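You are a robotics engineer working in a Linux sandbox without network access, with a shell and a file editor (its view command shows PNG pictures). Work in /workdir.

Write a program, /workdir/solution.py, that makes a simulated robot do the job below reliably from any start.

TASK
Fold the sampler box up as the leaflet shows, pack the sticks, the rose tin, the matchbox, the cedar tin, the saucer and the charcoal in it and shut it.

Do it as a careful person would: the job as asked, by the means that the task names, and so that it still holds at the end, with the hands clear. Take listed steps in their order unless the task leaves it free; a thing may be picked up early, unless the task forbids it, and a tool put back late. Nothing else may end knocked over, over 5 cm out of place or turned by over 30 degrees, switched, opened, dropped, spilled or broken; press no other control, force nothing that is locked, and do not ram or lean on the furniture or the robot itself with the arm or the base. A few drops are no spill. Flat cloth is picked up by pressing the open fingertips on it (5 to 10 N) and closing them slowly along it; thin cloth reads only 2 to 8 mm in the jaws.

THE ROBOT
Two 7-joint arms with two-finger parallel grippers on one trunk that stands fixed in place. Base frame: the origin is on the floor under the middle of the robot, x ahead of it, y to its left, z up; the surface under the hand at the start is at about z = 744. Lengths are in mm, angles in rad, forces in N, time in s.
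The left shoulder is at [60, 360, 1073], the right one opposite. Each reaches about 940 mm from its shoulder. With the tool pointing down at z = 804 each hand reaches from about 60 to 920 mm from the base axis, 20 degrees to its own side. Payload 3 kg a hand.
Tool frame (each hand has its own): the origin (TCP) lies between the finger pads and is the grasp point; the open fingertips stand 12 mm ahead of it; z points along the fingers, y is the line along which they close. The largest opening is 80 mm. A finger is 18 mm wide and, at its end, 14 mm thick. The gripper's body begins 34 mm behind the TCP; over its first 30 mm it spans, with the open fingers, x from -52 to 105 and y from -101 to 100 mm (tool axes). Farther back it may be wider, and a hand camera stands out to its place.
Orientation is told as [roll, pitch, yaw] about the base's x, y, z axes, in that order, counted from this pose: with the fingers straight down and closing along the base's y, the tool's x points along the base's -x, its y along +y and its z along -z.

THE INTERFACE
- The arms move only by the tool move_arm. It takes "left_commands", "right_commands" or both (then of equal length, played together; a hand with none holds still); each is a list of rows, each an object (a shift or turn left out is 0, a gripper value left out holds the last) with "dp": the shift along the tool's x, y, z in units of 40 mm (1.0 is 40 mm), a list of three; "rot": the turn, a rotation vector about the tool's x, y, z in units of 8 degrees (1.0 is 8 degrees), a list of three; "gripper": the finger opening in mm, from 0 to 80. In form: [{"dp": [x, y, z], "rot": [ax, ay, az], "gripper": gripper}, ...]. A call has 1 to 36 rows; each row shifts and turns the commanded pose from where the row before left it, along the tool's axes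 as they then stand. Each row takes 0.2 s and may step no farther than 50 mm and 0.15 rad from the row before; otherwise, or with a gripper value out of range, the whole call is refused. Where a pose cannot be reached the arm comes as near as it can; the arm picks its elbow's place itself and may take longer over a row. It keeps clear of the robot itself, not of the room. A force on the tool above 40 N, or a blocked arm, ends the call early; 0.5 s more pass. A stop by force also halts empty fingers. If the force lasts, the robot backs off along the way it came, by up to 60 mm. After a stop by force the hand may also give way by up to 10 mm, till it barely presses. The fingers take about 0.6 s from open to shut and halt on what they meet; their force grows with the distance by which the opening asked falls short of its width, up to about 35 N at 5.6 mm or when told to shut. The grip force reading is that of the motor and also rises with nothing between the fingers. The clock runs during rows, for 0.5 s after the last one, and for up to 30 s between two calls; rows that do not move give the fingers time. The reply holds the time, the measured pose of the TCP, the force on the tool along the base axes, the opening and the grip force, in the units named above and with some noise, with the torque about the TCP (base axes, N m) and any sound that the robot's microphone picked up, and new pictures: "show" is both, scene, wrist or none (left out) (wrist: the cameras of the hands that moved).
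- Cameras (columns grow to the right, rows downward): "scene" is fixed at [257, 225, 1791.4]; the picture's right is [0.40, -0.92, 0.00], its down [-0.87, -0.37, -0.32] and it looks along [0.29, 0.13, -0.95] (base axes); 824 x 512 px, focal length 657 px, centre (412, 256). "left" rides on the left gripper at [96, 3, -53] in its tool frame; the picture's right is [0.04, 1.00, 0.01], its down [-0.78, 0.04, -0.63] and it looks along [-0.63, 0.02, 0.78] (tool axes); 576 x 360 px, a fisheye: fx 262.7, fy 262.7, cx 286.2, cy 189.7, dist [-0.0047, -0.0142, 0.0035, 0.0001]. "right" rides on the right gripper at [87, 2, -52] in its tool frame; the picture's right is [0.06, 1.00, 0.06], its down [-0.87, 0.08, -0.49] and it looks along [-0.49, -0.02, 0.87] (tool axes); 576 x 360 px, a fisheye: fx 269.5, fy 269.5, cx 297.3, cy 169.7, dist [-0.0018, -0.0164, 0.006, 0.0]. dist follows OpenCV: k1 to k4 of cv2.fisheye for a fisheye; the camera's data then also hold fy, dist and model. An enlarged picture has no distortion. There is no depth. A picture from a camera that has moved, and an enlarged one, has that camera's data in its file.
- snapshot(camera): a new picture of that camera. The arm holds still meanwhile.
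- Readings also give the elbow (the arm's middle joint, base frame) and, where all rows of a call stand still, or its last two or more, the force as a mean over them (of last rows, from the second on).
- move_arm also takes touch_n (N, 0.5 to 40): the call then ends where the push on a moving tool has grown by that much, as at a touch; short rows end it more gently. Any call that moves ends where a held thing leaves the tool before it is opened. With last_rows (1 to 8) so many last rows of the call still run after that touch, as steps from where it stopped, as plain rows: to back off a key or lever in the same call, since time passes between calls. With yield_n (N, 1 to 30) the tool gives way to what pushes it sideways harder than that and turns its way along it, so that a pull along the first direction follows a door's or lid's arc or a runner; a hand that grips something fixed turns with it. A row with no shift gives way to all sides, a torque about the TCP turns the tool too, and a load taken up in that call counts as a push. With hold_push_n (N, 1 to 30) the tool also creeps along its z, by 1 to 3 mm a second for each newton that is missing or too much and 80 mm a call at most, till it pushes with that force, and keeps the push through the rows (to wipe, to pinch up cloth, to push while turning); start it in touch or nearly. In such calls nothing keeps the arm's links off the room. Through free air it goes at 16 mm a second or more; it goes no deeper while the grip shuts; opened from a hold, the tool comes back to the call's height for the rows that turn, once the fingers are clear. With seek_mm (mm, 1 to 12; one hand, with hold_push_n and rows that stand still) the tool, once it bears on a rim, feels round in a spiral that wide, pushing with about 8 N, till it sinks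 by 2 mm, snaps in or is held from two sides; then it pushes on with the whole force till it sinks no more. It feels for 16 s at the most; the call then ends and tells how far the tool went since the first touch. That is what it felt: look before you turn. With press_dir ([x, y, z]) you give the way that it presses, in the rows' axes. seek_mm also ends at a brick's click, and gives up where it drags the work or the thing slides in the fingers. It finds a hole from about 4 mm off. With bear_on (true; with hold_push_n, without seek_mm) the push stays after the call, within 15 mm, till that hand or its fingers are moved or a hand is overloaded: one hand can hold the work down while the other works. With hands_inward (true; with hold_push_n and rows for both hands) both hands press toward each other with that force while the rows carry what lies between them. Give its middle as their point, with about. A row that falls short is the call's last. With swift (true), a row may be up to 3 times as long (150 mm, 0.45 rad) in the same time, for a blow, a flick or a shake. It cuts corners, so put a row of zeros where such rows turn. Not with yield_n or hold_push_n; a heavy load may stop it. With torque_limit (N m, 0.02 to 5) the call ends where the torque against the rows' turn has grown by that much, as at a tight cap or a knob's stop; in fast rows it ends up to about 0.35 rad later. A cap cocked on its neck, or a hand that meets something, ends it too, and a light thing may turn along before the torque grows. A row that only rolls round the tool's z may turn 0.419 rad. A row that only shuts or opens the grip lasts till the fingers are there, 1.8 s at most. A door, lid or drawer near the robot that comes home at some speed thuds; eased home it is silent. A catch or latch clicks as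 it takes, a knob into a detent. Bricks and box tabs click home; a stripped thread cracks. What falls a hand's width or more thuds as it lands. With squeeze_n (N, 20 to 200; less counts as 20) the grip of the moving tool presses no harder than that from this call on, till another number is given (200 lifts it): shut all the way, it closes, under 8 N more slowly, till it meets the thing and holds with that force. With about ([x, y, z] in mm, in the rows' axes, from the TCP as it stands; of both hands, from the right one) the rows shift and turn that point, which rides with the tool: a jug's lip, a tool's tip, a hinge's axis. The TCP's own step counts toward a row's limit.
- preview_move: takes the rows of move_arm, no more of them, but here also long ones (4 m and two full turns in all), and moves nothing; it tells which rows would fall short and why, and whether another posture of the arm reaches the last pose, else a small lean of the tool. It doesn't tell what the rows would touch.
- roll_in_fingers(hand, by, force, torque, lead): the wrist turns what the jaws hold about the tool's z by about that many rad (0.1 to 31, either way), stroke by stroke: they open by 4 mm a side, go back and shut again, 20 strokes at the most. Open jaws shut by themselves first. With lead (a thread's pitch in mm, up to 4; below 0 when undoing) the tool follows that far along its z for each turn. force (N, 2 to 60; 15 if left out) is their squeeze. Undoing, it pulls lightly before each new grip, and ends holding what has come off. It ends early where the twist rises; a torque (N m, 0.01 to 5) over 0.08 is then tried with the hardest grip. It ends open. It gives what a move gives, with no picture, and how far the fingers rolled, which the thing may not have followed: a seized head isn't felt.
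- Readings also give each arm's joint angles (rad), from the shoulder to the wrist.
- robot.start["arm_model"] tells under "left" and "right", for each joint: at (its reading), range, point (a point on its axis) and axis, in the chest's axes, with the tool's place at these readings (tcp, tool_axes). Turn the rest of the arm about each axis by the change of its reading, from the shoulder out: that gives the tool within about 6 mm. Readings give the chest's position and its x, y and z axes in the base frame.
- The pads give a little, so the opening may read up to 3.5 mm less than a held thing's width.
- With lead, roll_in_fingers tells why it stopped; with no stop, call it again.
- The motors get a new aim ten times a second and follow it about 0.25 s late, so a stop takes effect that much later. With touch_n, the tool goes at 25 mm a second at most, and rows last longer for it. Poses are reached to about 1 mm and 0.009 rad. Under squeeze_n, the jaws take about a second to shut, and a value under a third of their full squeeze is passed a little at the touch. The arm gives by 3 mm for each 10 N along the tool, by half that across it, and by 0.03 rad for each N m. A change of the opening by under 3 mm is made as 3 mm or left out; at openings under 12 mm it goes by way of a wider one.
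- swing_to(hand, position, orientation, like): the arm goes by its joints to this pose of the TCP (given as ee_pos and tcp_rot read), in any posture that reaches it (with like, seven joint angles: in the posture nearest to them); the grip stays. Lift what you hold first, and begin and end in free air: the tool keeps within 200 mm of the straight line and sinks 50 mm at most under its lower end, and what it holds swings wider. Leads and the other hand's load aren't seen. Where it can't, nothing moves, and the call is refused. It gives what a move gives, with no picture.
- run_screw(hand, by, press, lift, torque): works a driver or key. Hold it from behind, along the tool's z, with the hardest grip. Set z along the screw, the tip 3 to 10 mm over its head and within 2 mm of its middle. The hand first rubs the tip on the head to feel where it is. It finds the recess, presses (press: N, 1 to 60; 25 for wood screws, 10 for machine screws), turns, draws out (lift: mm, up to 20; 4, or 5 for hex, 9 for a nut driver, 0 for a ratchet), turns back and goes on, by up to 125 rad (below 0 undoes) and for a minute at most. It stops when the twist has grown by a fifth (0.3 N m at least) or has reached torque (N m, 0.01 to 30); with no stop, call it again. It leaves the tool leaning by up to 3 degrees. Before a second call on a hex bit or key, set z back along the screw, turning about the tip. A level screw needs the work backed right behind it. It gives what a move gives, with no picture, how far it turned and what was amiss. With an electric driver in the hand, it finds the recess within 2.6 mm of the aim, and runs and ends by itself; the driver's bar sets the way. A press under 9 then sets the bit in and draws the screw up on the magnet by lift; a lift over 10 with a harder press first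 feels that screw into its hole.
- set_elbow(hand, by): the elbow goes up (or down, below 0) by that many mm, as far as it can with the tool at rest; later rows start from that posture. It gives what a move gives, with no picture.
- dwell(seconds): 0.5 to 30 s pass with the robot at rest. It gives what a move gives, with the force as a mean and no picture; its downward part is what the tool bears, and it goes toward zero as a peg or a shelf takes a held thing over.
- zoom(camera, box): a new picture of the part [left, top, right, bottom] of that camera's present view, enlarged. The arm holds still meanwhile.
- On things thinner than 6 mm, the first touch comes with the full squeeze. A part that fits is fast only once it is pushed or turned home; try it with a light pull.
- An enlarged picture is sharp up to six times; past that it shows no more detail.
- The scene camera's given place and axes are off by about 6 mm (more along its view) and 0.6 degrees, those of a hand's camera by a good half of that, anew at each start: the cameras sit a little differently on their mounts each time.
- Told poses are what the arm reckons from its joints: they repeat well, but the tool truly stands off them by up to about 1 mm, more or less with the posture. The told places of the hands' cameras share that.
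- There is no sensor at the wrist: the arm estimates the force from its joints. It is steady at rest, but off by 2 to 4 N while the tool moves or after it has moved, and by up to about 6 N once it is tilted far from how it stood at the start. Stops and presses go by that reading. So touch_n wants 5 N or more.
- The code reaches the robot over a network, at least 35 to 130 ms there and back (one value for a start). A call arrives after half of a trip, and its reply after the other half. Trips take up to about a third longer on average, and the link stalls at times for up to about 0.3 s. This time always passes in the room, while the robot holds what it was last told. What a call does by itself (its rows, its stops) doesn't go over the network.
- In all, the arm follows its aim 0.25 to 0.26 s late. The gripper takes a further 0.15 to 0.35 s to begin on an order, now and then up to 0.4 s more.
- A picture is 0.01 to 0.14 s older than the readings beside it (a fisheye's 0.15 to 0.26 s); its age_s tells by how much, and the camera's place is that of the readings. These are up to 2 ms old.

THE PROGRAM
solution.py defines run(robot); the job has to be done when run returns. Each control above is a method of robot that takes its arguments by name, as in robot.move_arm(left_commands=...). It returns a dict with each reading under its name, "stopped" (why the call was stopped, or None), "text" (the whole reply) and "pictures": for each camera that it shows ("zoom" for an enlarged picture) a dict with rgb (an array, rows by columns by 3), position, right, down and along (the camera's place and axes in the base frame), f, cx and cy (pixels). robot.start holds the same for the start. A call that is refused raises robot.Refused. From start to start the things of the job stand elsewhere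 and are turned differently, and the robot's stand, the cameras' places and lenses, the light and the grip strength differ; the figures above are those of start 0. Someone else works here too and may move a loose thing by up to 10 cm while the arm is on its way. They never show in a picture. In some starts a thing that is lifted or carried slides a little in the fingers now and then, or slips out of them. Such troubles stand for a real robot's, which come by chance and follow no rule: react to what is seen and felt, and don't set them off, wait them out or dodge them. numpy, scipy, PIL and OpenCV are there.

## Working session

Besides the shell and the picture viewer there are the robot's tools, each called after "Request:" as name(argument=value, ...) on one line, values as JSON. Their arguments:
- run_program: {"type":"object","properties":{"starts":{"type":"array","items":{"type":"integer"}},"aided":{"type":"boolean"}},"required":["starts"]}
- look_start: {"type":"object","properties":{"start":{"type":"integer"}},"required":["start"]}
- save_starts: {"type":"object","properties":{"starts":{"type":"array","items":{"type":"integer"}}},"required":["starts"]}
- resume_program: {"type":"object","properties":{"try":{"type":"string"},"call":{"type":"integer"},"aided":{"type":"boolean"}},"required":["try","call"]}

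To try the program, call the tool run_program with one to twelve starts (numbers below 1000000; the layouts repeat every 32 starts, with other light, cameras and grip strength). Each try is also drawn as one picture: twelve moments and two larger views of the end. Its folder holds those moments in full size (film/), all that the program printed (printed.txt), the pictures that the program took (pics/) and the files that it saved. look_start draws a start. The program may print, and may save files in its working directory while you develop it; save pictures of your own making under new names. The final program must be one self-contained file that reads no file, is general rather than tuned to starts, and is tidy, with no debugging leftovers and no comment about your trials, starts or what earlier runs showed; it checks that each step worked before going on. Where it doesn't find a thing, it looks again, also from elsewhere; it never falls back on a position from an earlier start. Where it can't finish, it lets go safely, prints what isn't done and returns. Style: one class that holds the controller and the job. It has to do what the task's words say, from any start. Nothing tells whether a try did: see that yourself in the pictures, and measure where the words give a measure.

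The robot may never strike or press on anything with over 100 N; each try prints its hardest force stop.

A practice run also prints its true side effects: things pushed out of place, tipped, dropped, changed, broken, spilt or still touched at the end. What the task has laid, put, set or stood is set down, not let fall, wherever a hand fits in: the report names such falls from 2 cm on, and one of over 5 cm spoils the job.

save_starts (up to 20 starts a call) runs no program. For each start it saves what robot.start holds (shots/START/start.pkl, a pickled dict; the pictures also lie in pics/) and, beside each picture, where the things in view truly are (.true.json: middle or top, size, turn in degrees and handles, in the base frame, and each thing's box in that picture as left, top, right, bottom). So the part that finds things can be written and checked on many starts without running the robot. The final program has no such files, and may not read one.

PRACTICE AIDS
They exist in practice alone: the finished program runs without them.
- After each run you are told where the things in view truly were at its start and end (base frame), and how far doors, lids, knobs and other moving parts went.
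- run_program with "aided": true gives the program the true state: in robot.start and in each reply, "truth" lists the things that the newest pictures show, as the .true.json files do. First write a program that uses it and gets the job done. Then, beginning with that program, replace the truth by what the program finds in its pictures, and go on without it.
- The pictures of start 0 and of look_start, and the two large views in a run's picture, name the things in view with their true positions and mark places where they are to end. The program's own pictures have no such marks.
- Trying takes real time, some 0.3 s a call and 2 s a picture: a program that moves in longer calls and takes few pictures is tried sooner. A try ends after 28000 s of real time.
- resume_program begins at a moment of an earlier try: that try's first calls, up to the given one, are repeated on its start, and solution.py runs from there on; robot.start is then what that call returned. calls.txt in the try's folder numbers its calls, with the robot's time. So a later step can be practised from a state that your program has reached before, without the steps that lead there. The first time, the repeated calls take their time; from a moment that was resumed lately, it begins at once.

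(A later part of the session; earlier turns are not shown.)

Request:
run_program(starts=[1,3,8,13,14,22], aided=true)

```text
start 1: the program ran to its end; ended at 683 s after 490 calls; force stops 0; side effects: none; picture: runs/081_start1/film.png
truly, at the start (base frame, mm): sampler box middle [647.0, -2.0, 736.0], turned 7.0 degrees; sticks middle [604.0, -395.0, 744.0], turned -86.0 degrees; sampler box inside top [647.0, 0.0, 737.0], turned 7.0 degrees; rose tin middle [692.0, -256.0, 745.0], turned -1.0 degrees; matchbox middle [768.0, -254.0, 742.0], turned 21.0 degrees; cedar tin middle [909.0, -230.0, 745.0], turned -18.0 degrees; saucer middle [818.0, -310.0, 743.0], turned 98.0 degrees; charcoal middle [626.0, -246.0, 744.0], turned 111.0 degrees; sampler box left side middle [537.0, -15.0, 736.0], turned to 0.0 degrees (shut 90.0, open 0.0); sampler box left back ear middle [524.0, 95.0, 736.0], turned to 0.0 degrees (shut 90.0, open 0.0); sampler box back wall middle [634.0, 109.0, 736.0], turned to -0.0 degrees (shut 90.0, open 0.0); sampler box left front ear middle [551.0, -127.0, 736.0], turned to -0.0 degrees (shut 90.0, open 0.0); sampler box front wall middle [661.0, -112.0, 736.0], turned to -0.0 degrees (shut 90.0, open 0.0); sampler box left lid wing middle [521.0, 205.0, 736.0], turned to 0.0 degrees (shut 90.0, open 0.0); sampler box lid middle [622.0, 214.0, 736.0], turned to 0.0 degrees (shut 90.0, open 0.0); sampler box right side middle [758.0, 11.0, 736.0], turned to 0.0 degrees (shut 90.0, open 0.0)
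truly, at the end (base frame, mm): sampler box left front ear middle [551.0, -94.0, 761.0], turned to 89.6 degrees (shut 90.0, open 0.0); sampler box wall top middle [608.0, -90.0, 785.0], turned to 87.6 degrees (shut 90.0, open 0.0); sampler box front wall middle [608.0, -93.0, 761.0], turned to 89.4 degrees (shut 90.0, open 0.0); sampler box inner wall middle [608.0, -86.0, 761.0], turned to 91.6 degrees (shut 90.0, open 0.0); sampler box lid flap middle [608.0, -81.0, 758.0], turned to 84.9 degrees (shut 90.0, open 0.0); sampler box left side middle [515.0, -14.0, 761.0], turned to 89.6 degrees (shut 90.0, open 0.0); sampler box left lid wing middle [519.0, -9.0, 762.0], turned to 90.2 degrees (shut 90.0, open 0.0); sampler box lid middle [601.0, 0.0, 782.0], turned to 94.8 degrees (shut 90.0, open 0.0); sampler box left back ear middle [536.0, 72.0, 761.0], turned to 89.6 degrees (shut 90.0, open 0.0); sampler box right side middle [688.0, 0.0, 761.0], turned to 89.6 degrees (shut 90.0, open 0.0)
truly, parts that move: sampler box left side turns from 90 (shut) to 0 (open) degrees: 0 at the start, 0 to 134 on the way, 89.6 at the end; sampler box left back ear turns from 90 (shut) to 0 (open) degrees: 0 at the start, 0 to 91.2 on the way, 89.6 at the end; sampler box back wall turns from 90 (shut) to 0 (open) degrees: -0 at the start, -2.5 to 90.5 on the way, 87.6 at the end; sampler box left front ear turns from 90 (shut) to 0 (open) degrees: -0 at the start, -0.1 to 109.1 on the way, 89.6 at the end; sampler box front wall turns from 90 (shut) to 0 (open) degrees: -0 at the start, -0 to 91 on the way, 89.4 at the end; sampler box left lid wing turns from 90 (shut) to 0 (open) degrees: 0 at the start, 0 to 172 on the way, 90.2 at the end; sampler box lid turns from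 90 (shut) to 0 (open) degrees: 0 at the start, 0 to 94.8 on the way, 94.8 at the end; sampler box right side turns from 90 (shut) to 0 (open) degrees: 0 at the start, 0 to 134.2 on the way, 89.6 at the end

start 3: the program ran to its end; ended at 712 s after 509 calls; force stops 0; side effects: none; picture: runs/081_start3/film.png
truly, at the start (base frame, mm): sampler box middle [411.0, 17.0, 733.0], turned -2.0 degrees; sticks middle [441.0, -325.0, 741.0], turned -124.0 degrees; sampler box inside top [411.0, 19.0, 734.0], turned -2.0 degrees; rose tin middle [621.0, -443.0, 742.0], turned -10.0 degrees; matchbox middle [635.0, -351.0, 739.0], turned 47.0 degrees; cedar tin middle [318.0, -318.0, 742.0], turned 91.0 degrees; saucer middle [295.0, -252.0, 740.0], turned 175.0 degrees; charcoal middle [549.0, -322.0, 741.0], turned -64.0 degrees; box leaflet middle [688.0, -54.0, 864.0], turned -98.0 degrees; sampler box right front ear middle [518.0, -100.0, 733.0], turned to -0.0 degrees (shut 90.0, open 0.0); sampler box front wall middle [407.0, -94.0, 733.0], turned to -0.0 degrees (shut 90.0, open 0.0); sampler box right side middle [522.0, 13.0, 733.0], turned to 0.0 degrees (shut 90.0, open 0.0); sampler box wall top middle [406.0, -122.0, 733.0], turned to -0.0 degrees (shut 90.0, open 0.0); sampler box inner wall middle [405.0, -150.0, 733.0], turned to -0.0 degrees (shut 90.0, open 0.0); sampler box left front ear middle [296.0, -91.0, 733.0], turned to -0.0 degrees (shut 90.0, open 0.0); sampler box right back ear middle [526.0, 123.0, 733.0], turned to 0.0 degrees (shut 90.0, open 0.0)
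truly, at the end (base frame, mm): sampler box middle [470.0, 7.0, 733.0], turned -9.0 degrees; sampler box inside top [471.0, 8.0, 734.0], turned -9.0 degrees; sampler box wall top middle [458.0, -76.0, 782.0], turned to 88.4 degrees (shut 90.0, open 0.0); sampler box front wall middle [457.0, -79.0, 758.0], turned to 89.4 degrees (shut 90.0, open 0.0); sampler box inner wall middle [458.0, -72.0, 758.0], turned to 90.7 degrees (shut 90.0, open 0.0); sampler box left front ear middle [401.0, -67.0, 758.0], turned to 89.6 degrees (shut 90.0, open 0.0); sampler box lid flap middle [459.0, -68.0, 755.0], turned to 84.9 degrees (shut 90.0, open 0.0); pink leaf bowl middle [602.0, 475.0, 746.0], turned -133.0 degrees; sampler box lid middle [471.0, 14.0, 779.0], turned to 94.8 degrees (shut 90.0, open 0.0); box leaflet middle [688.0, -54.0, 864.0], turned -98.0 degrees; sampler box right side middle [556.0, -6.0, 758.0], turned to 89.6 degrees (shut 90.0, open 0.0); sampler box left side middle [385.0, 20.0, 758.0], turned to 89.6 degrees (shut 90.0, open 0.0); sampler box left lid wing middle [390.0, 24.0, 760.0], turned to 89.9 degrees (shut 90.0, open 0.0); burner leaflet middle [786.0, 619.0, 864.0], turned -98.0 degrees; sampler box back wall middle [483.0, 93.0, 758.0], turned to 87.6 degrees (shut 90.0, open 0.0); sampler box left back ear middle [424.0, 98.0, 758.0], turned to 89.5 degrees (shut 90.0, open 0.0)
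truly, parts that move: sampler box right front ear turns from 90 (shut) to 0 (open) degrees: -0 at the start, -0.1 to 91 on the way, 89.6 at the end; sampler box front wall turns from 90 (shut) to 0 (open) degrees: -0 at the start, -0 to 90.5 on the way, 89.4 at the end; sampler box right side turns from 90 (shut) to 0 (open) degrees: 0 at the start, 0 to 133.9 on the way, 89.6 at the end; sampler box wall top turns from 90 (shut) to 0 (open) degrees: -0 at the start, -0 to 98.5 on the way, 88.4 at the end; sampler box inner wall turns from 90 (shut) to 0 (open) degrees: -0 at the start, -0 to 108.9 on the way, 90.7 at the end; sampler box left front ear turns from 90 (shut) to 0 (open) degrees: -0 at the start, -0 to 109.4 on the way, 89.6 at the end; sampler box right back ear turns from 90 (shut) to 0 (open) degrees: 0 at the start, 0 to 90.5 on the way, 89.5 at the end; sampler box lid turns from 90 (shut) to 0 (open) degrees: 0 at the start, 0 to 94.8 on the way, 94.8 at the end

start 8: the program ran to its end; ended at 734 s after 494 calls; force stops 0; side effects: none; picture: runs/081_start8/film.png
truly, at the start (base frame, mm): sampler box middle [533.0, 7.0, 740.0], turned 16.0 degrees; sticks middle [522.0, -416.0, 748.0], turned 84.0 degrees; sampler box inside top [533.0, 9.0, 741.0], turned 16.0 degrees; rose tin middle [646.0, -214.0, 749.0], turned -161.0 degrees; matchbox middle [627.0, -309.0, 746.0], turned -39.0 degrees; cedar tin middle [568.0, -229.0, 749.0], turned -52.0 degrees; saucer middle [816.0, -260.0, 747.0], turned -5.0 degrees; charcoal middle [829.0, -384.0, 748.0], turned 150.0 degrees; sampler box left back ear middle [396.0, 83.0, 740.0], turned to 0.0 degrees (shut 90.0, open 0.0); sampler box left side middle [427.0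, -24.0, 740.0], turned to 0.0 degrees (shut 90.0, open 0.0); sampler box back wall middle [503.0, 114.0, 740.0], turned to -0.0 degrees (shut 90.0, open 0.0); sampler box inner wall middle [580.0, -153.0, 740.0], turned to -0.0 degrees (shut 90.0, open 0.0); sampler box left lid wing middle [375.0, 191.0, 740.0], turned to 0.0 degrees (shut 90.0, open 0.0); sampler box left front ear middle [458.0, -132.0, 740.0], turned to -0.0 degrees (shut 90.0, open 0.0); sampler box wall top middle [572.0, -127.0, 740.0], turned to -0.0 degrees (shut 90.0, open 0.0); sampler box lid middle [473.0, 216.0, 740.0], turned to 0.0 degrees (shut 90.0, open 0.0)
truly, at the end (base frame, mm): sampler box inside top [510.0, 5.0, 741.0], turned 3.0 degrees; sampler box wall top middle [514.0, -80.0, 789.0], turned to 87.4 degrees (shut 90.0, open 0.0); sampler box left front ear middle [456.0, -83.0, 765.0], turned to 89.6 degrees (shut 90.0, open 0.0); sampler box front wall middle [514.0, -84.0, 765.0], turned to 89.4 degrees (shut 90.0, open 0.0); sampler box inner wall middle [514.0, -76.0, 765.0], turned to 91.7 degrees (shut 90.0, open 0.0); sampler box left side middle [423.0, -1.0, 765.0], turned to 89.6 degrees (shut 90.0, open 0.0); sampler box left lid wing middle [428.0, 4.0, 767.0], turned to 90.8 degrees (shut 90.0, open 0.0); sampler box lid middle [510.0, 10.0, 786.0], turned to 94.7 degrees (shut 90.0, open 0.0); sampler box right side middle [596.0, 7.0, 765.0], turned to 89.6 degrees (shut 90.0, open 0.0); sampler box left back ear middle [447.0, 84.0, 765.0], turned to 89.6 degrees (shut 90.0, open 0.0); sampler box back wall middle [506.0, 91.0, 765.0], turned to 87.6 degrees (shut 90.0, open 0.0)
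truly, parts that move: sampler box left back ear turns from 90 (shut) to 0 (open) degrees: 0 at the start, -0.1 to 91.5 on the way, 89.6 at the end; sampler box left side turns from 90 (shut) to 0 (open) degrees: 0 at the start, 0 to 132.9 on the way, 89.6 at the end; sampler box back wall turns from 90 (shut) to 0 (open) degrees: -0 at the start, -2.6 to 90.5 on the way, 87.6 at the end; sampler box inner wall turns from 90 (shut) to 0 (open) degrees: -0 at the start, -0 to 109 on the way, 91.7 at the end; sampler box left lid wing turns from 90 (shut) to 0 (open) degrees: 0 at the start, 0 to 172 on the way, 90.8 at the end; sampler box left front ear turns from 90 (shut) to 0 (open) degrees: -0 at the start, -0 to 108.5 on the way, 89.6 at the end; sampler box wall top turns from 90 (shut) to 0 (open) degrees: -0 at the start, -0.1 to 98.9 on the way, 87.4 at the end; sampler box lid turns from 90 (shut) to 0 (open) degrees: 0 at the start, -1.7 to 94.7 on the way, 94.7 at the end
clear space the rose tin is not between the fingers

start 13: the program ran to its end; ended at 758 s after 536 calls; force stops 0; side effects: none; picture: runs/081_start13/film.png
truly, at the start (base frame, mm): sampler box middle [523.0, 68.0, 743.0], turned 6.0 degrees; sticks middle [540.0, -236.0, 752.0], turned 82.0 degrees; sampler box inside top [523.0, 70.0, 745.0], turned 6.0 degrees; rose tin middle [461.0, -243.0, 753.0], turned 53.0 degrees; matchbox middle [767.0, -218.0, 750.0], turned 65.0 degrees; cedar tin middle [608.0, -287.0, 753.0], turned -16.0 degrees; saucer middle [559.0, -356.0, 750.0], turned 43.0 degrees; charcoal middle [729.0, -320.0, 752.0], turned -134.0 degrees; box leaflet middle [777.0, 85.0, 874.0], turned -86.0 degrees; sampler box right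 side middle [634.0, 81.0, 743.0], turned to 0.0 degrees (shut 90.0, open 0.0); sampler box back wall middle [511.0, 179.0, 743.0], turned to -0.0 degrees (shut 90.0, open 0.0); sampler box right back ear middle [621.0, 191.0, 743.0], turned to 0.0 degrees (shut 90.0, open 0.0); sampler box front wall middle [535.0, -42.0, 743.0], turned to -0.0 degrees (shut 90.0, open 0.0); sampler box right front ear middle [646.0, -31.0, 743.0], turned to -0.0 degrees (shut 90.0, open 0.0); sampler box left side middle [413.0, 56.0, 743.0], turned to 0.0 degrees (shut 90.0, open 0.0); sampler box left back ear middle [401.0, 166.0, 743.0], turned to 0.0 degrees (shut 90.0, open 0.0)
truly, at the end (base frame, mm): sampler box middle [524.0, 67.0, 743.0], turned 3.0 degrees; pink leaf bowl middle [576.0, 592.0, 757.0], turned -122.0 degrees; sampler box wall top middle [529.0, -16.0, 792.0], turned to 87.4 degrees (shut 90.0, open 0.0); sampler box left front ear middle [472.0, -19.0, 768.0], turned to 89.6 degrees (shut 90.0, open 0.0); sampler box front wall middle [529.0, -19.0, 768.0], turned to 89.4 degrees (shut 90.0, open 0.0); sampler box inner wall middle [529.0, -12.0, 768.0], turned to 91.7 degrees (shut 90.0, open 0.0); sampler box left side middle [437.0, 62.0, 768.0], turned to 89.6 degrees (shut 90.0, open 0.0); sampler box left lid wing middle [442.0, 67.0, 770.0], turned to 90.4 degrees (shut 90.0, open 0.0); sampler box lid middle [523.0, 74.0, 789.0], turned to 94.8 degrees (shut 90.0, open 0.0); burner leaflet middle [726.0, 771.0, 874.0], turned -87.0 degrees
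truly, parts that move: sampler box right side turns from 90 (shut) to 0 (open) degrees: 0 at the start, 0 to 134.5 on the way, 89.6 at the end; sampler box back wall turns from 90 (shut) to 0 (open) degrees: -0 at the start, -2.5 to 90.5 on the way, 87.6 at the end; sampler box right back ear turns from 90 (shut) to 0 (open) degrees: 0 at the start, -0.4 to 90.5 on the way, 89.6 at the end; sampler box front wall turns from 90 (shut) to 0 (open) degrees: -0 at the start, -0 to 90.6 on the way, 89.4 at the end; sampler box right front ear turns from 90 (shut) to 0 (open) degrees: -0 at the start, -0.4 to 90.4 on the way, 89.7 at the end; sampler box left side turns from 90 (shut) to 0 (open) degrees: 0 at the start, 0 to 132.8 on the way, 89.6 at the end; sampler box left back ear turns from 90 (shut) to 0 (open) degrees: 0 at the start, 0 to 91.2 on the way, 89.6 at the end; sampler box left lid wing turns from 90 (shut) to 0 (open) degrees: 0 at the start, 0 to 172 on the way, 90.4 at the end
raise the near side the near side stands at 30 degrees
pack the cedar tin something slipped out of the fingers

start 14: the program ran to its end; ended at 675 s after 489 calls; force stops 0; side effects: none; picture: runs/081_start14/film.png
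truly, at the start (base frame, mm): sampler box middle [650.0, 23.0, 739.0], turned 9.0 degrees; sticks middle [615.0, -324.0, 747.0], turned 104.0 degrees; sampler box inside top [649.0, 25.0, 740.0], turned 9.0 degrees; rose tin middle [762.0, -265.0, 748.0], turned 24.0 degrees; matchbox middle [750.0, -364.0, 745.0], turned 101.0 degrees; cedar tin middle [850.0, -270.0, 748.0], turned 123.0 degrees; saucer middle [553.0, -238.0, 746.0], turned -167.0 degrees; charcoal middle [625.0, -203.0, 747.0], turned -168.0 degrees; sampler box left back ear middle [523.0, 116.0, 739.0], turned to 0.0 degrees (shut 90.0, open 0.0); sampler box left side middle [540.0, 6.0, 739.0], turned to 0.0 degrees (shut 90.0, open 0.0); sampler box left lid wing middle [516.0, 226.0, 739.0], turned to 0.0 degrees (shut 90.0, open 0.0); sampler box back wall middle [633.0, 133.0, 739.0], turned to -0.0 degrees (shut 90.0, open 0.0); sampler box left front ear middle [557.0, -105.0, 739.0], turned to -0.0 degrees (shut 90.0, open 0.0); sampler box lid middle [616.0, 238.0, 739.0], turned to 0.0 degrees (shut 90.0, open 0.0); sampler box front wall middle [667.0, -87.0, 739.0], turned to -0.0 degrees (shut 90.0, open 0.0); sampler box wall top middle [671.0, -114.0, 739.0], turned to -0.0 degrees (shut 90.0, open 0.0)
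truly, at the end (base frame, mm): sampler box left front ear middle [523.0, -67.0, 764.0], turned to 89.6 degrees (shut 90.0, open 0.0); sampler box wall top middle [580.0, -65.0, 788.0], turned to 89.4 degrees (shut 90.0, open 0.0); sampler box front wall middle [580.0, -68.0, 764.0], turned to 89.4 degrees (shut 90.0, open 0.0); sampler box inner wall middle [580.0, -61.0, 764.0], turned to 89.8 degrees (shut 90.0, open 0.0); sampler box left side middle [490.0, 15.0, 764.0], turned to 89.6 degrees (shut 90.0, open 0.0); sampler box left lid wing middle [495.0, 20.0, 765.0], turned to 89.9 degrees (shut 90.0, open 0.0); sampler box lid middle [577.0, 26.0, 785.0], turned to 94.8 degrees (shut 90.0, open 0.0); pink leaf bowl middle [717.0, 598.0, 752.0], turned -123.0 degrees; sampler box right side middle [663.0, 22.0, 764.0], turned to 89.6 degrees (shut 90.0, open 0.0)
truly, parts that move: sampler box left back ear turns from 90 (shut) to 0 (open) degrees: 0 at the start, 0 to 91.2 on the way, 89.5 at the end; sampler box left side turns from 90 (shut) to 0 (open) degrees: 0 at the start, 0 to 133 on the way, 89.6 at the end; sampler box left lid wing turns from 90 (shut) to 0 (open) degrees: 0 at the start, 0 to 172 on the way, 89.9 at the end; sampler box back wall turns from 90 (shut) to 0 (open) degrees: -0 at the start, -2.5 to 90.5 on the way, 87.6 at the end; sampler box left front ear turns from 90 (shut) to 0 (open) degrees: -0 at the start, -0.1 to 109.1 on the way, 89.6 at the end; sampler box lid turns from 90 (shut) to 0 (open) degrees: 0 at the start, -1.8 to 94.8 on the way, 94.8 at the end; sampler box front wall turns from 90 (shut) to 0 (open) degrees: -0 at the start, -0 to 90.6 on the way, 89.4 at the end; sampler box wall top turns from 90 (shut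) to 0 (open) degrees: -0 at the start, -0.1 to 98.8 on the way, 89.4 at the end

start 22: the program ran to its end; ended at 157 s after 108 calls; force stops 0; side effects: none; picture: runs/081_start22/film.png
truly, at the start (base frame, mm): sampler box middle [486.0, 349.0, 745.0], turned 44.0 degrees; sticks middle [644.0, 44.0, 753.0], turned 113.0 degrees; sampler box inside top [485.0, 350.0, 746.0], turned 44.0 degrees; rose tin middle [891.0, 226.0, 754.0], turned 49.0 degrees; matchbox middle [795.0, 66.0, 751.0], turned -48.0 degrees; cedar tin middle [567.0, -2.0, 754.0], turned -19.0 degrees; saucer middle [777.0, 210.0, 751.0], turned 104.0 degrees; charcoal middle [686.0, 164.0, 753.0], turned 143.0 degrees; sampler box left side middle [406.0, 272.0, 745.0], turned to 0.0 degrees (shut 90.0, open 0.0); sampler box front wall middle [563.0, 269.0, 745.0], turned to -0.0 degrees (shut 90.0, open 0.0); sampler box wall top middle [582.0, 249.0, 745.0], turned to -0.0 degrees (shut 90.0, open 0.0); sampler box left front ear middle [484.0, 191.0, 745.0], turned to -0.0 degrees (shut 90.0, open 0.0); sampler box back wall middle [408.0, 429.0, 745.0], turned to -0.0 degrees (shut 90.0, open 0.0); sampler box inner wall middle [602.0, 229.0, 745.0], turned to -0.0 degrees (shut 90.0, open 0.0); sampler box right side middle [566.0, 426.0, 745.0], turned to 0.0 degrees (shut 90.0, open 0.0); sampler box left back ear middle [329.0, 351.0, 745.0], turned to 0.0 degrees (shut 90.0, open 0.0)
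truly, at the end (base frame, mm): sampler box middle [483.0, 367.0, 745.0], turned 46.0 degrees; sticks middle [644.0, 44.0, 753.0], turned 113.0 degrees; sampler box inside top [482.0, 368.0, 746.0], turned 46.0 degrees; rose tin middle [891.0, 226.0, 754.0], turned 49.0 degrees; cedar tin middle [567.0, -2.0, 754.0], turned -19.0 degrees; saucer middle [777.0, 210.0, 751.0], turned 104.0 degrees; charcoal middle [693.0, 85.0, 753.0], turned 142.0 degrees; sampler box lid flap middle [253.0, 587.0, 745.0], turned to 0.0 degrees (shut 90.0, open 0.0); sampler box right lid wing middle [394.0, 592.0, 745.0], turned to 0.6 degrees (shut 90.0, open 0.0); sampler box lid middle [326.0, 517.0, 745.0], turned to 0.2 degrees (shut 90.0, open 0.0); yellow leaf bowl middle [231.0, 817.0, 758.0], turned -43.0 degrees; green leaf bowl middle [152.0, 768.0, 758.0], turned -78.0 degrees; pink leaf bowl middle [303.0, 863.0, 758.0], turned -93.0 degrees; sampler box right back ear middle [480.0, 524.0, 745.0], turned to 1.3 degrees (shut 90.0, open 0.0); sampler box left lid wing middle [254.0, 446.0, 745.0], turned to 0.0 degrees (shut 90.0, open 0.0); sampler box back wall middle [403.0, 444.0, 745.0], turned to -0.2 degrees (shut 90.0, open 0.0)
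truly, parts that move: sampler box left side turns from 90 (shut) to 0 (open) degrees: 0 at the start, 0 to 68.9 on the way, 33.8 at the end; sampler box front wall turns from 90 (shut) to 0 (open) degrees: -0 at the start, -0 to 0.1 on the way, 0.1 at the end; sampler box wall top turns from 90 (shut) to 0 (open) degrees: -0 at the start, -0 to -0 on the way, 0 at the end; sampler box left front ear turns from 90 (shut) to 0 (open) degrees: -0 at the start, -0 to -0 on the way, 0 at the end; sampler box back wall turns from 90 (shut) to 0 (open) degrees: -0 at the start, -0.2 to -0 on the way, -0.2 at the end; sampler box inner wall turns from 90 (shut) to 0 (open) degrees: -0 at the start, -0 to -0 on the way, 0 at the end; sampler box right side turns from 90 (shut) to 0 (open) degrees: 0 at the start, 0 to 0.3 on the way, 0.3 at the end; sampler box left back ear turns from 90 (shut) to 0 (open) degrees: 0 at the start, 0 to 0 on the way, 0 at the end
clear space the charcoal is not between the fingers
raise the near side the near side stands at 25 degrees
raise the near side the right arm has no posture for the next move
```

```bash
cd /workdir; dev/sm 6
```

```text
## runs/081_start1 == END MARK 490 783s
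## runs/081_start13 == END MARK 536 840s
  raise_near_side 43  the near side stands at 30 degrees [('raise_near_side', 1238), ('require', 1073)]
  pack_cedar_tin 405  something slipped out of the fingers [('pack', 1728), ('carry', 1671), ('go', 923), ('move', 893)]
## runs/081_start14 == END MARK 489 777s
## runs/081_start22 == raise_near_side MARK 65 70s
  clear_space 24  the charcoal is not between the fingers [('clear_space', 1716), ('carry', 1664), ('close_on', 941)]
  raise_near_side 65  the near side stands at 25 degrees [('raise_near_side', 1238), ('require', 1073)]
  raise_near_side 65  the right arm has no posture for the next move [('raise_near_side', 1229), ('draw_to_edge', 1207), ('travel', 981)]
  raise_near_side 65 !! FAIL RuntimeError('dev stop') [('attempt', 1837), ('report', 1963)]
## runs/081_start3 == END MARK 509 821s
## runs/081_start8 == END MARK 494 833s
  clear_space 24  the rose tin is not between the fingers [('clear_space', 1716), ('carry', 1664), ('close_on', 941)]
```

```bash
cd /workdir && wc -l src/*.py && ls dev && ls runs | tail -12
```

```text
t_dry.py: env FROM='pack the sticks' TO='shut the lid' (states cached in /tmp/dry), V=1 verbose (BIG output). Added keep_off_wall guard (set_elbow), askew grasps, park off wall.
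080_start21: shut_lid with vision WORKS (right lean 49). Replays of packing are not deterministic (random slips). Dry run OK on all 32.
  210 src/a_model.py
  265 src/b_vision.py
  152 src/c_arm.py
  172 src/d_things.py
  338 src/e_job.py
  382 src/f_fold.py
  292 src/g_pack.py
   64 src/h_main.py
 1875 total
build
e1.py
e10.py
e11.py
e12.py
e2.py
e3.py
e4.py
e5.py
e6.py
e7.py
e8.py
e9.py
edges.pkl
f.py
fits
hook.py
j1.py
j2.py
j3.py
kin.py
lg
lib.py
lid1.py
lid2.py
lid3.py
load.py
m.py
mk
mont.py
ortho.py
pack.py
pack2.py
py
s
show
sm
sub.py
t_col.py
t_dry.py
t_edge.py
t_find.py
t_fit.py
t_look.py
t_map.py
t_o.py
t_shut.py
t_things.py
th.py
tile.py
x.py
074_start21
075_start21
076_start21
077_start21
079_start21
080_start21
081_start1
081_start13
081_start14
081_start22
081_start3
081_start8
```

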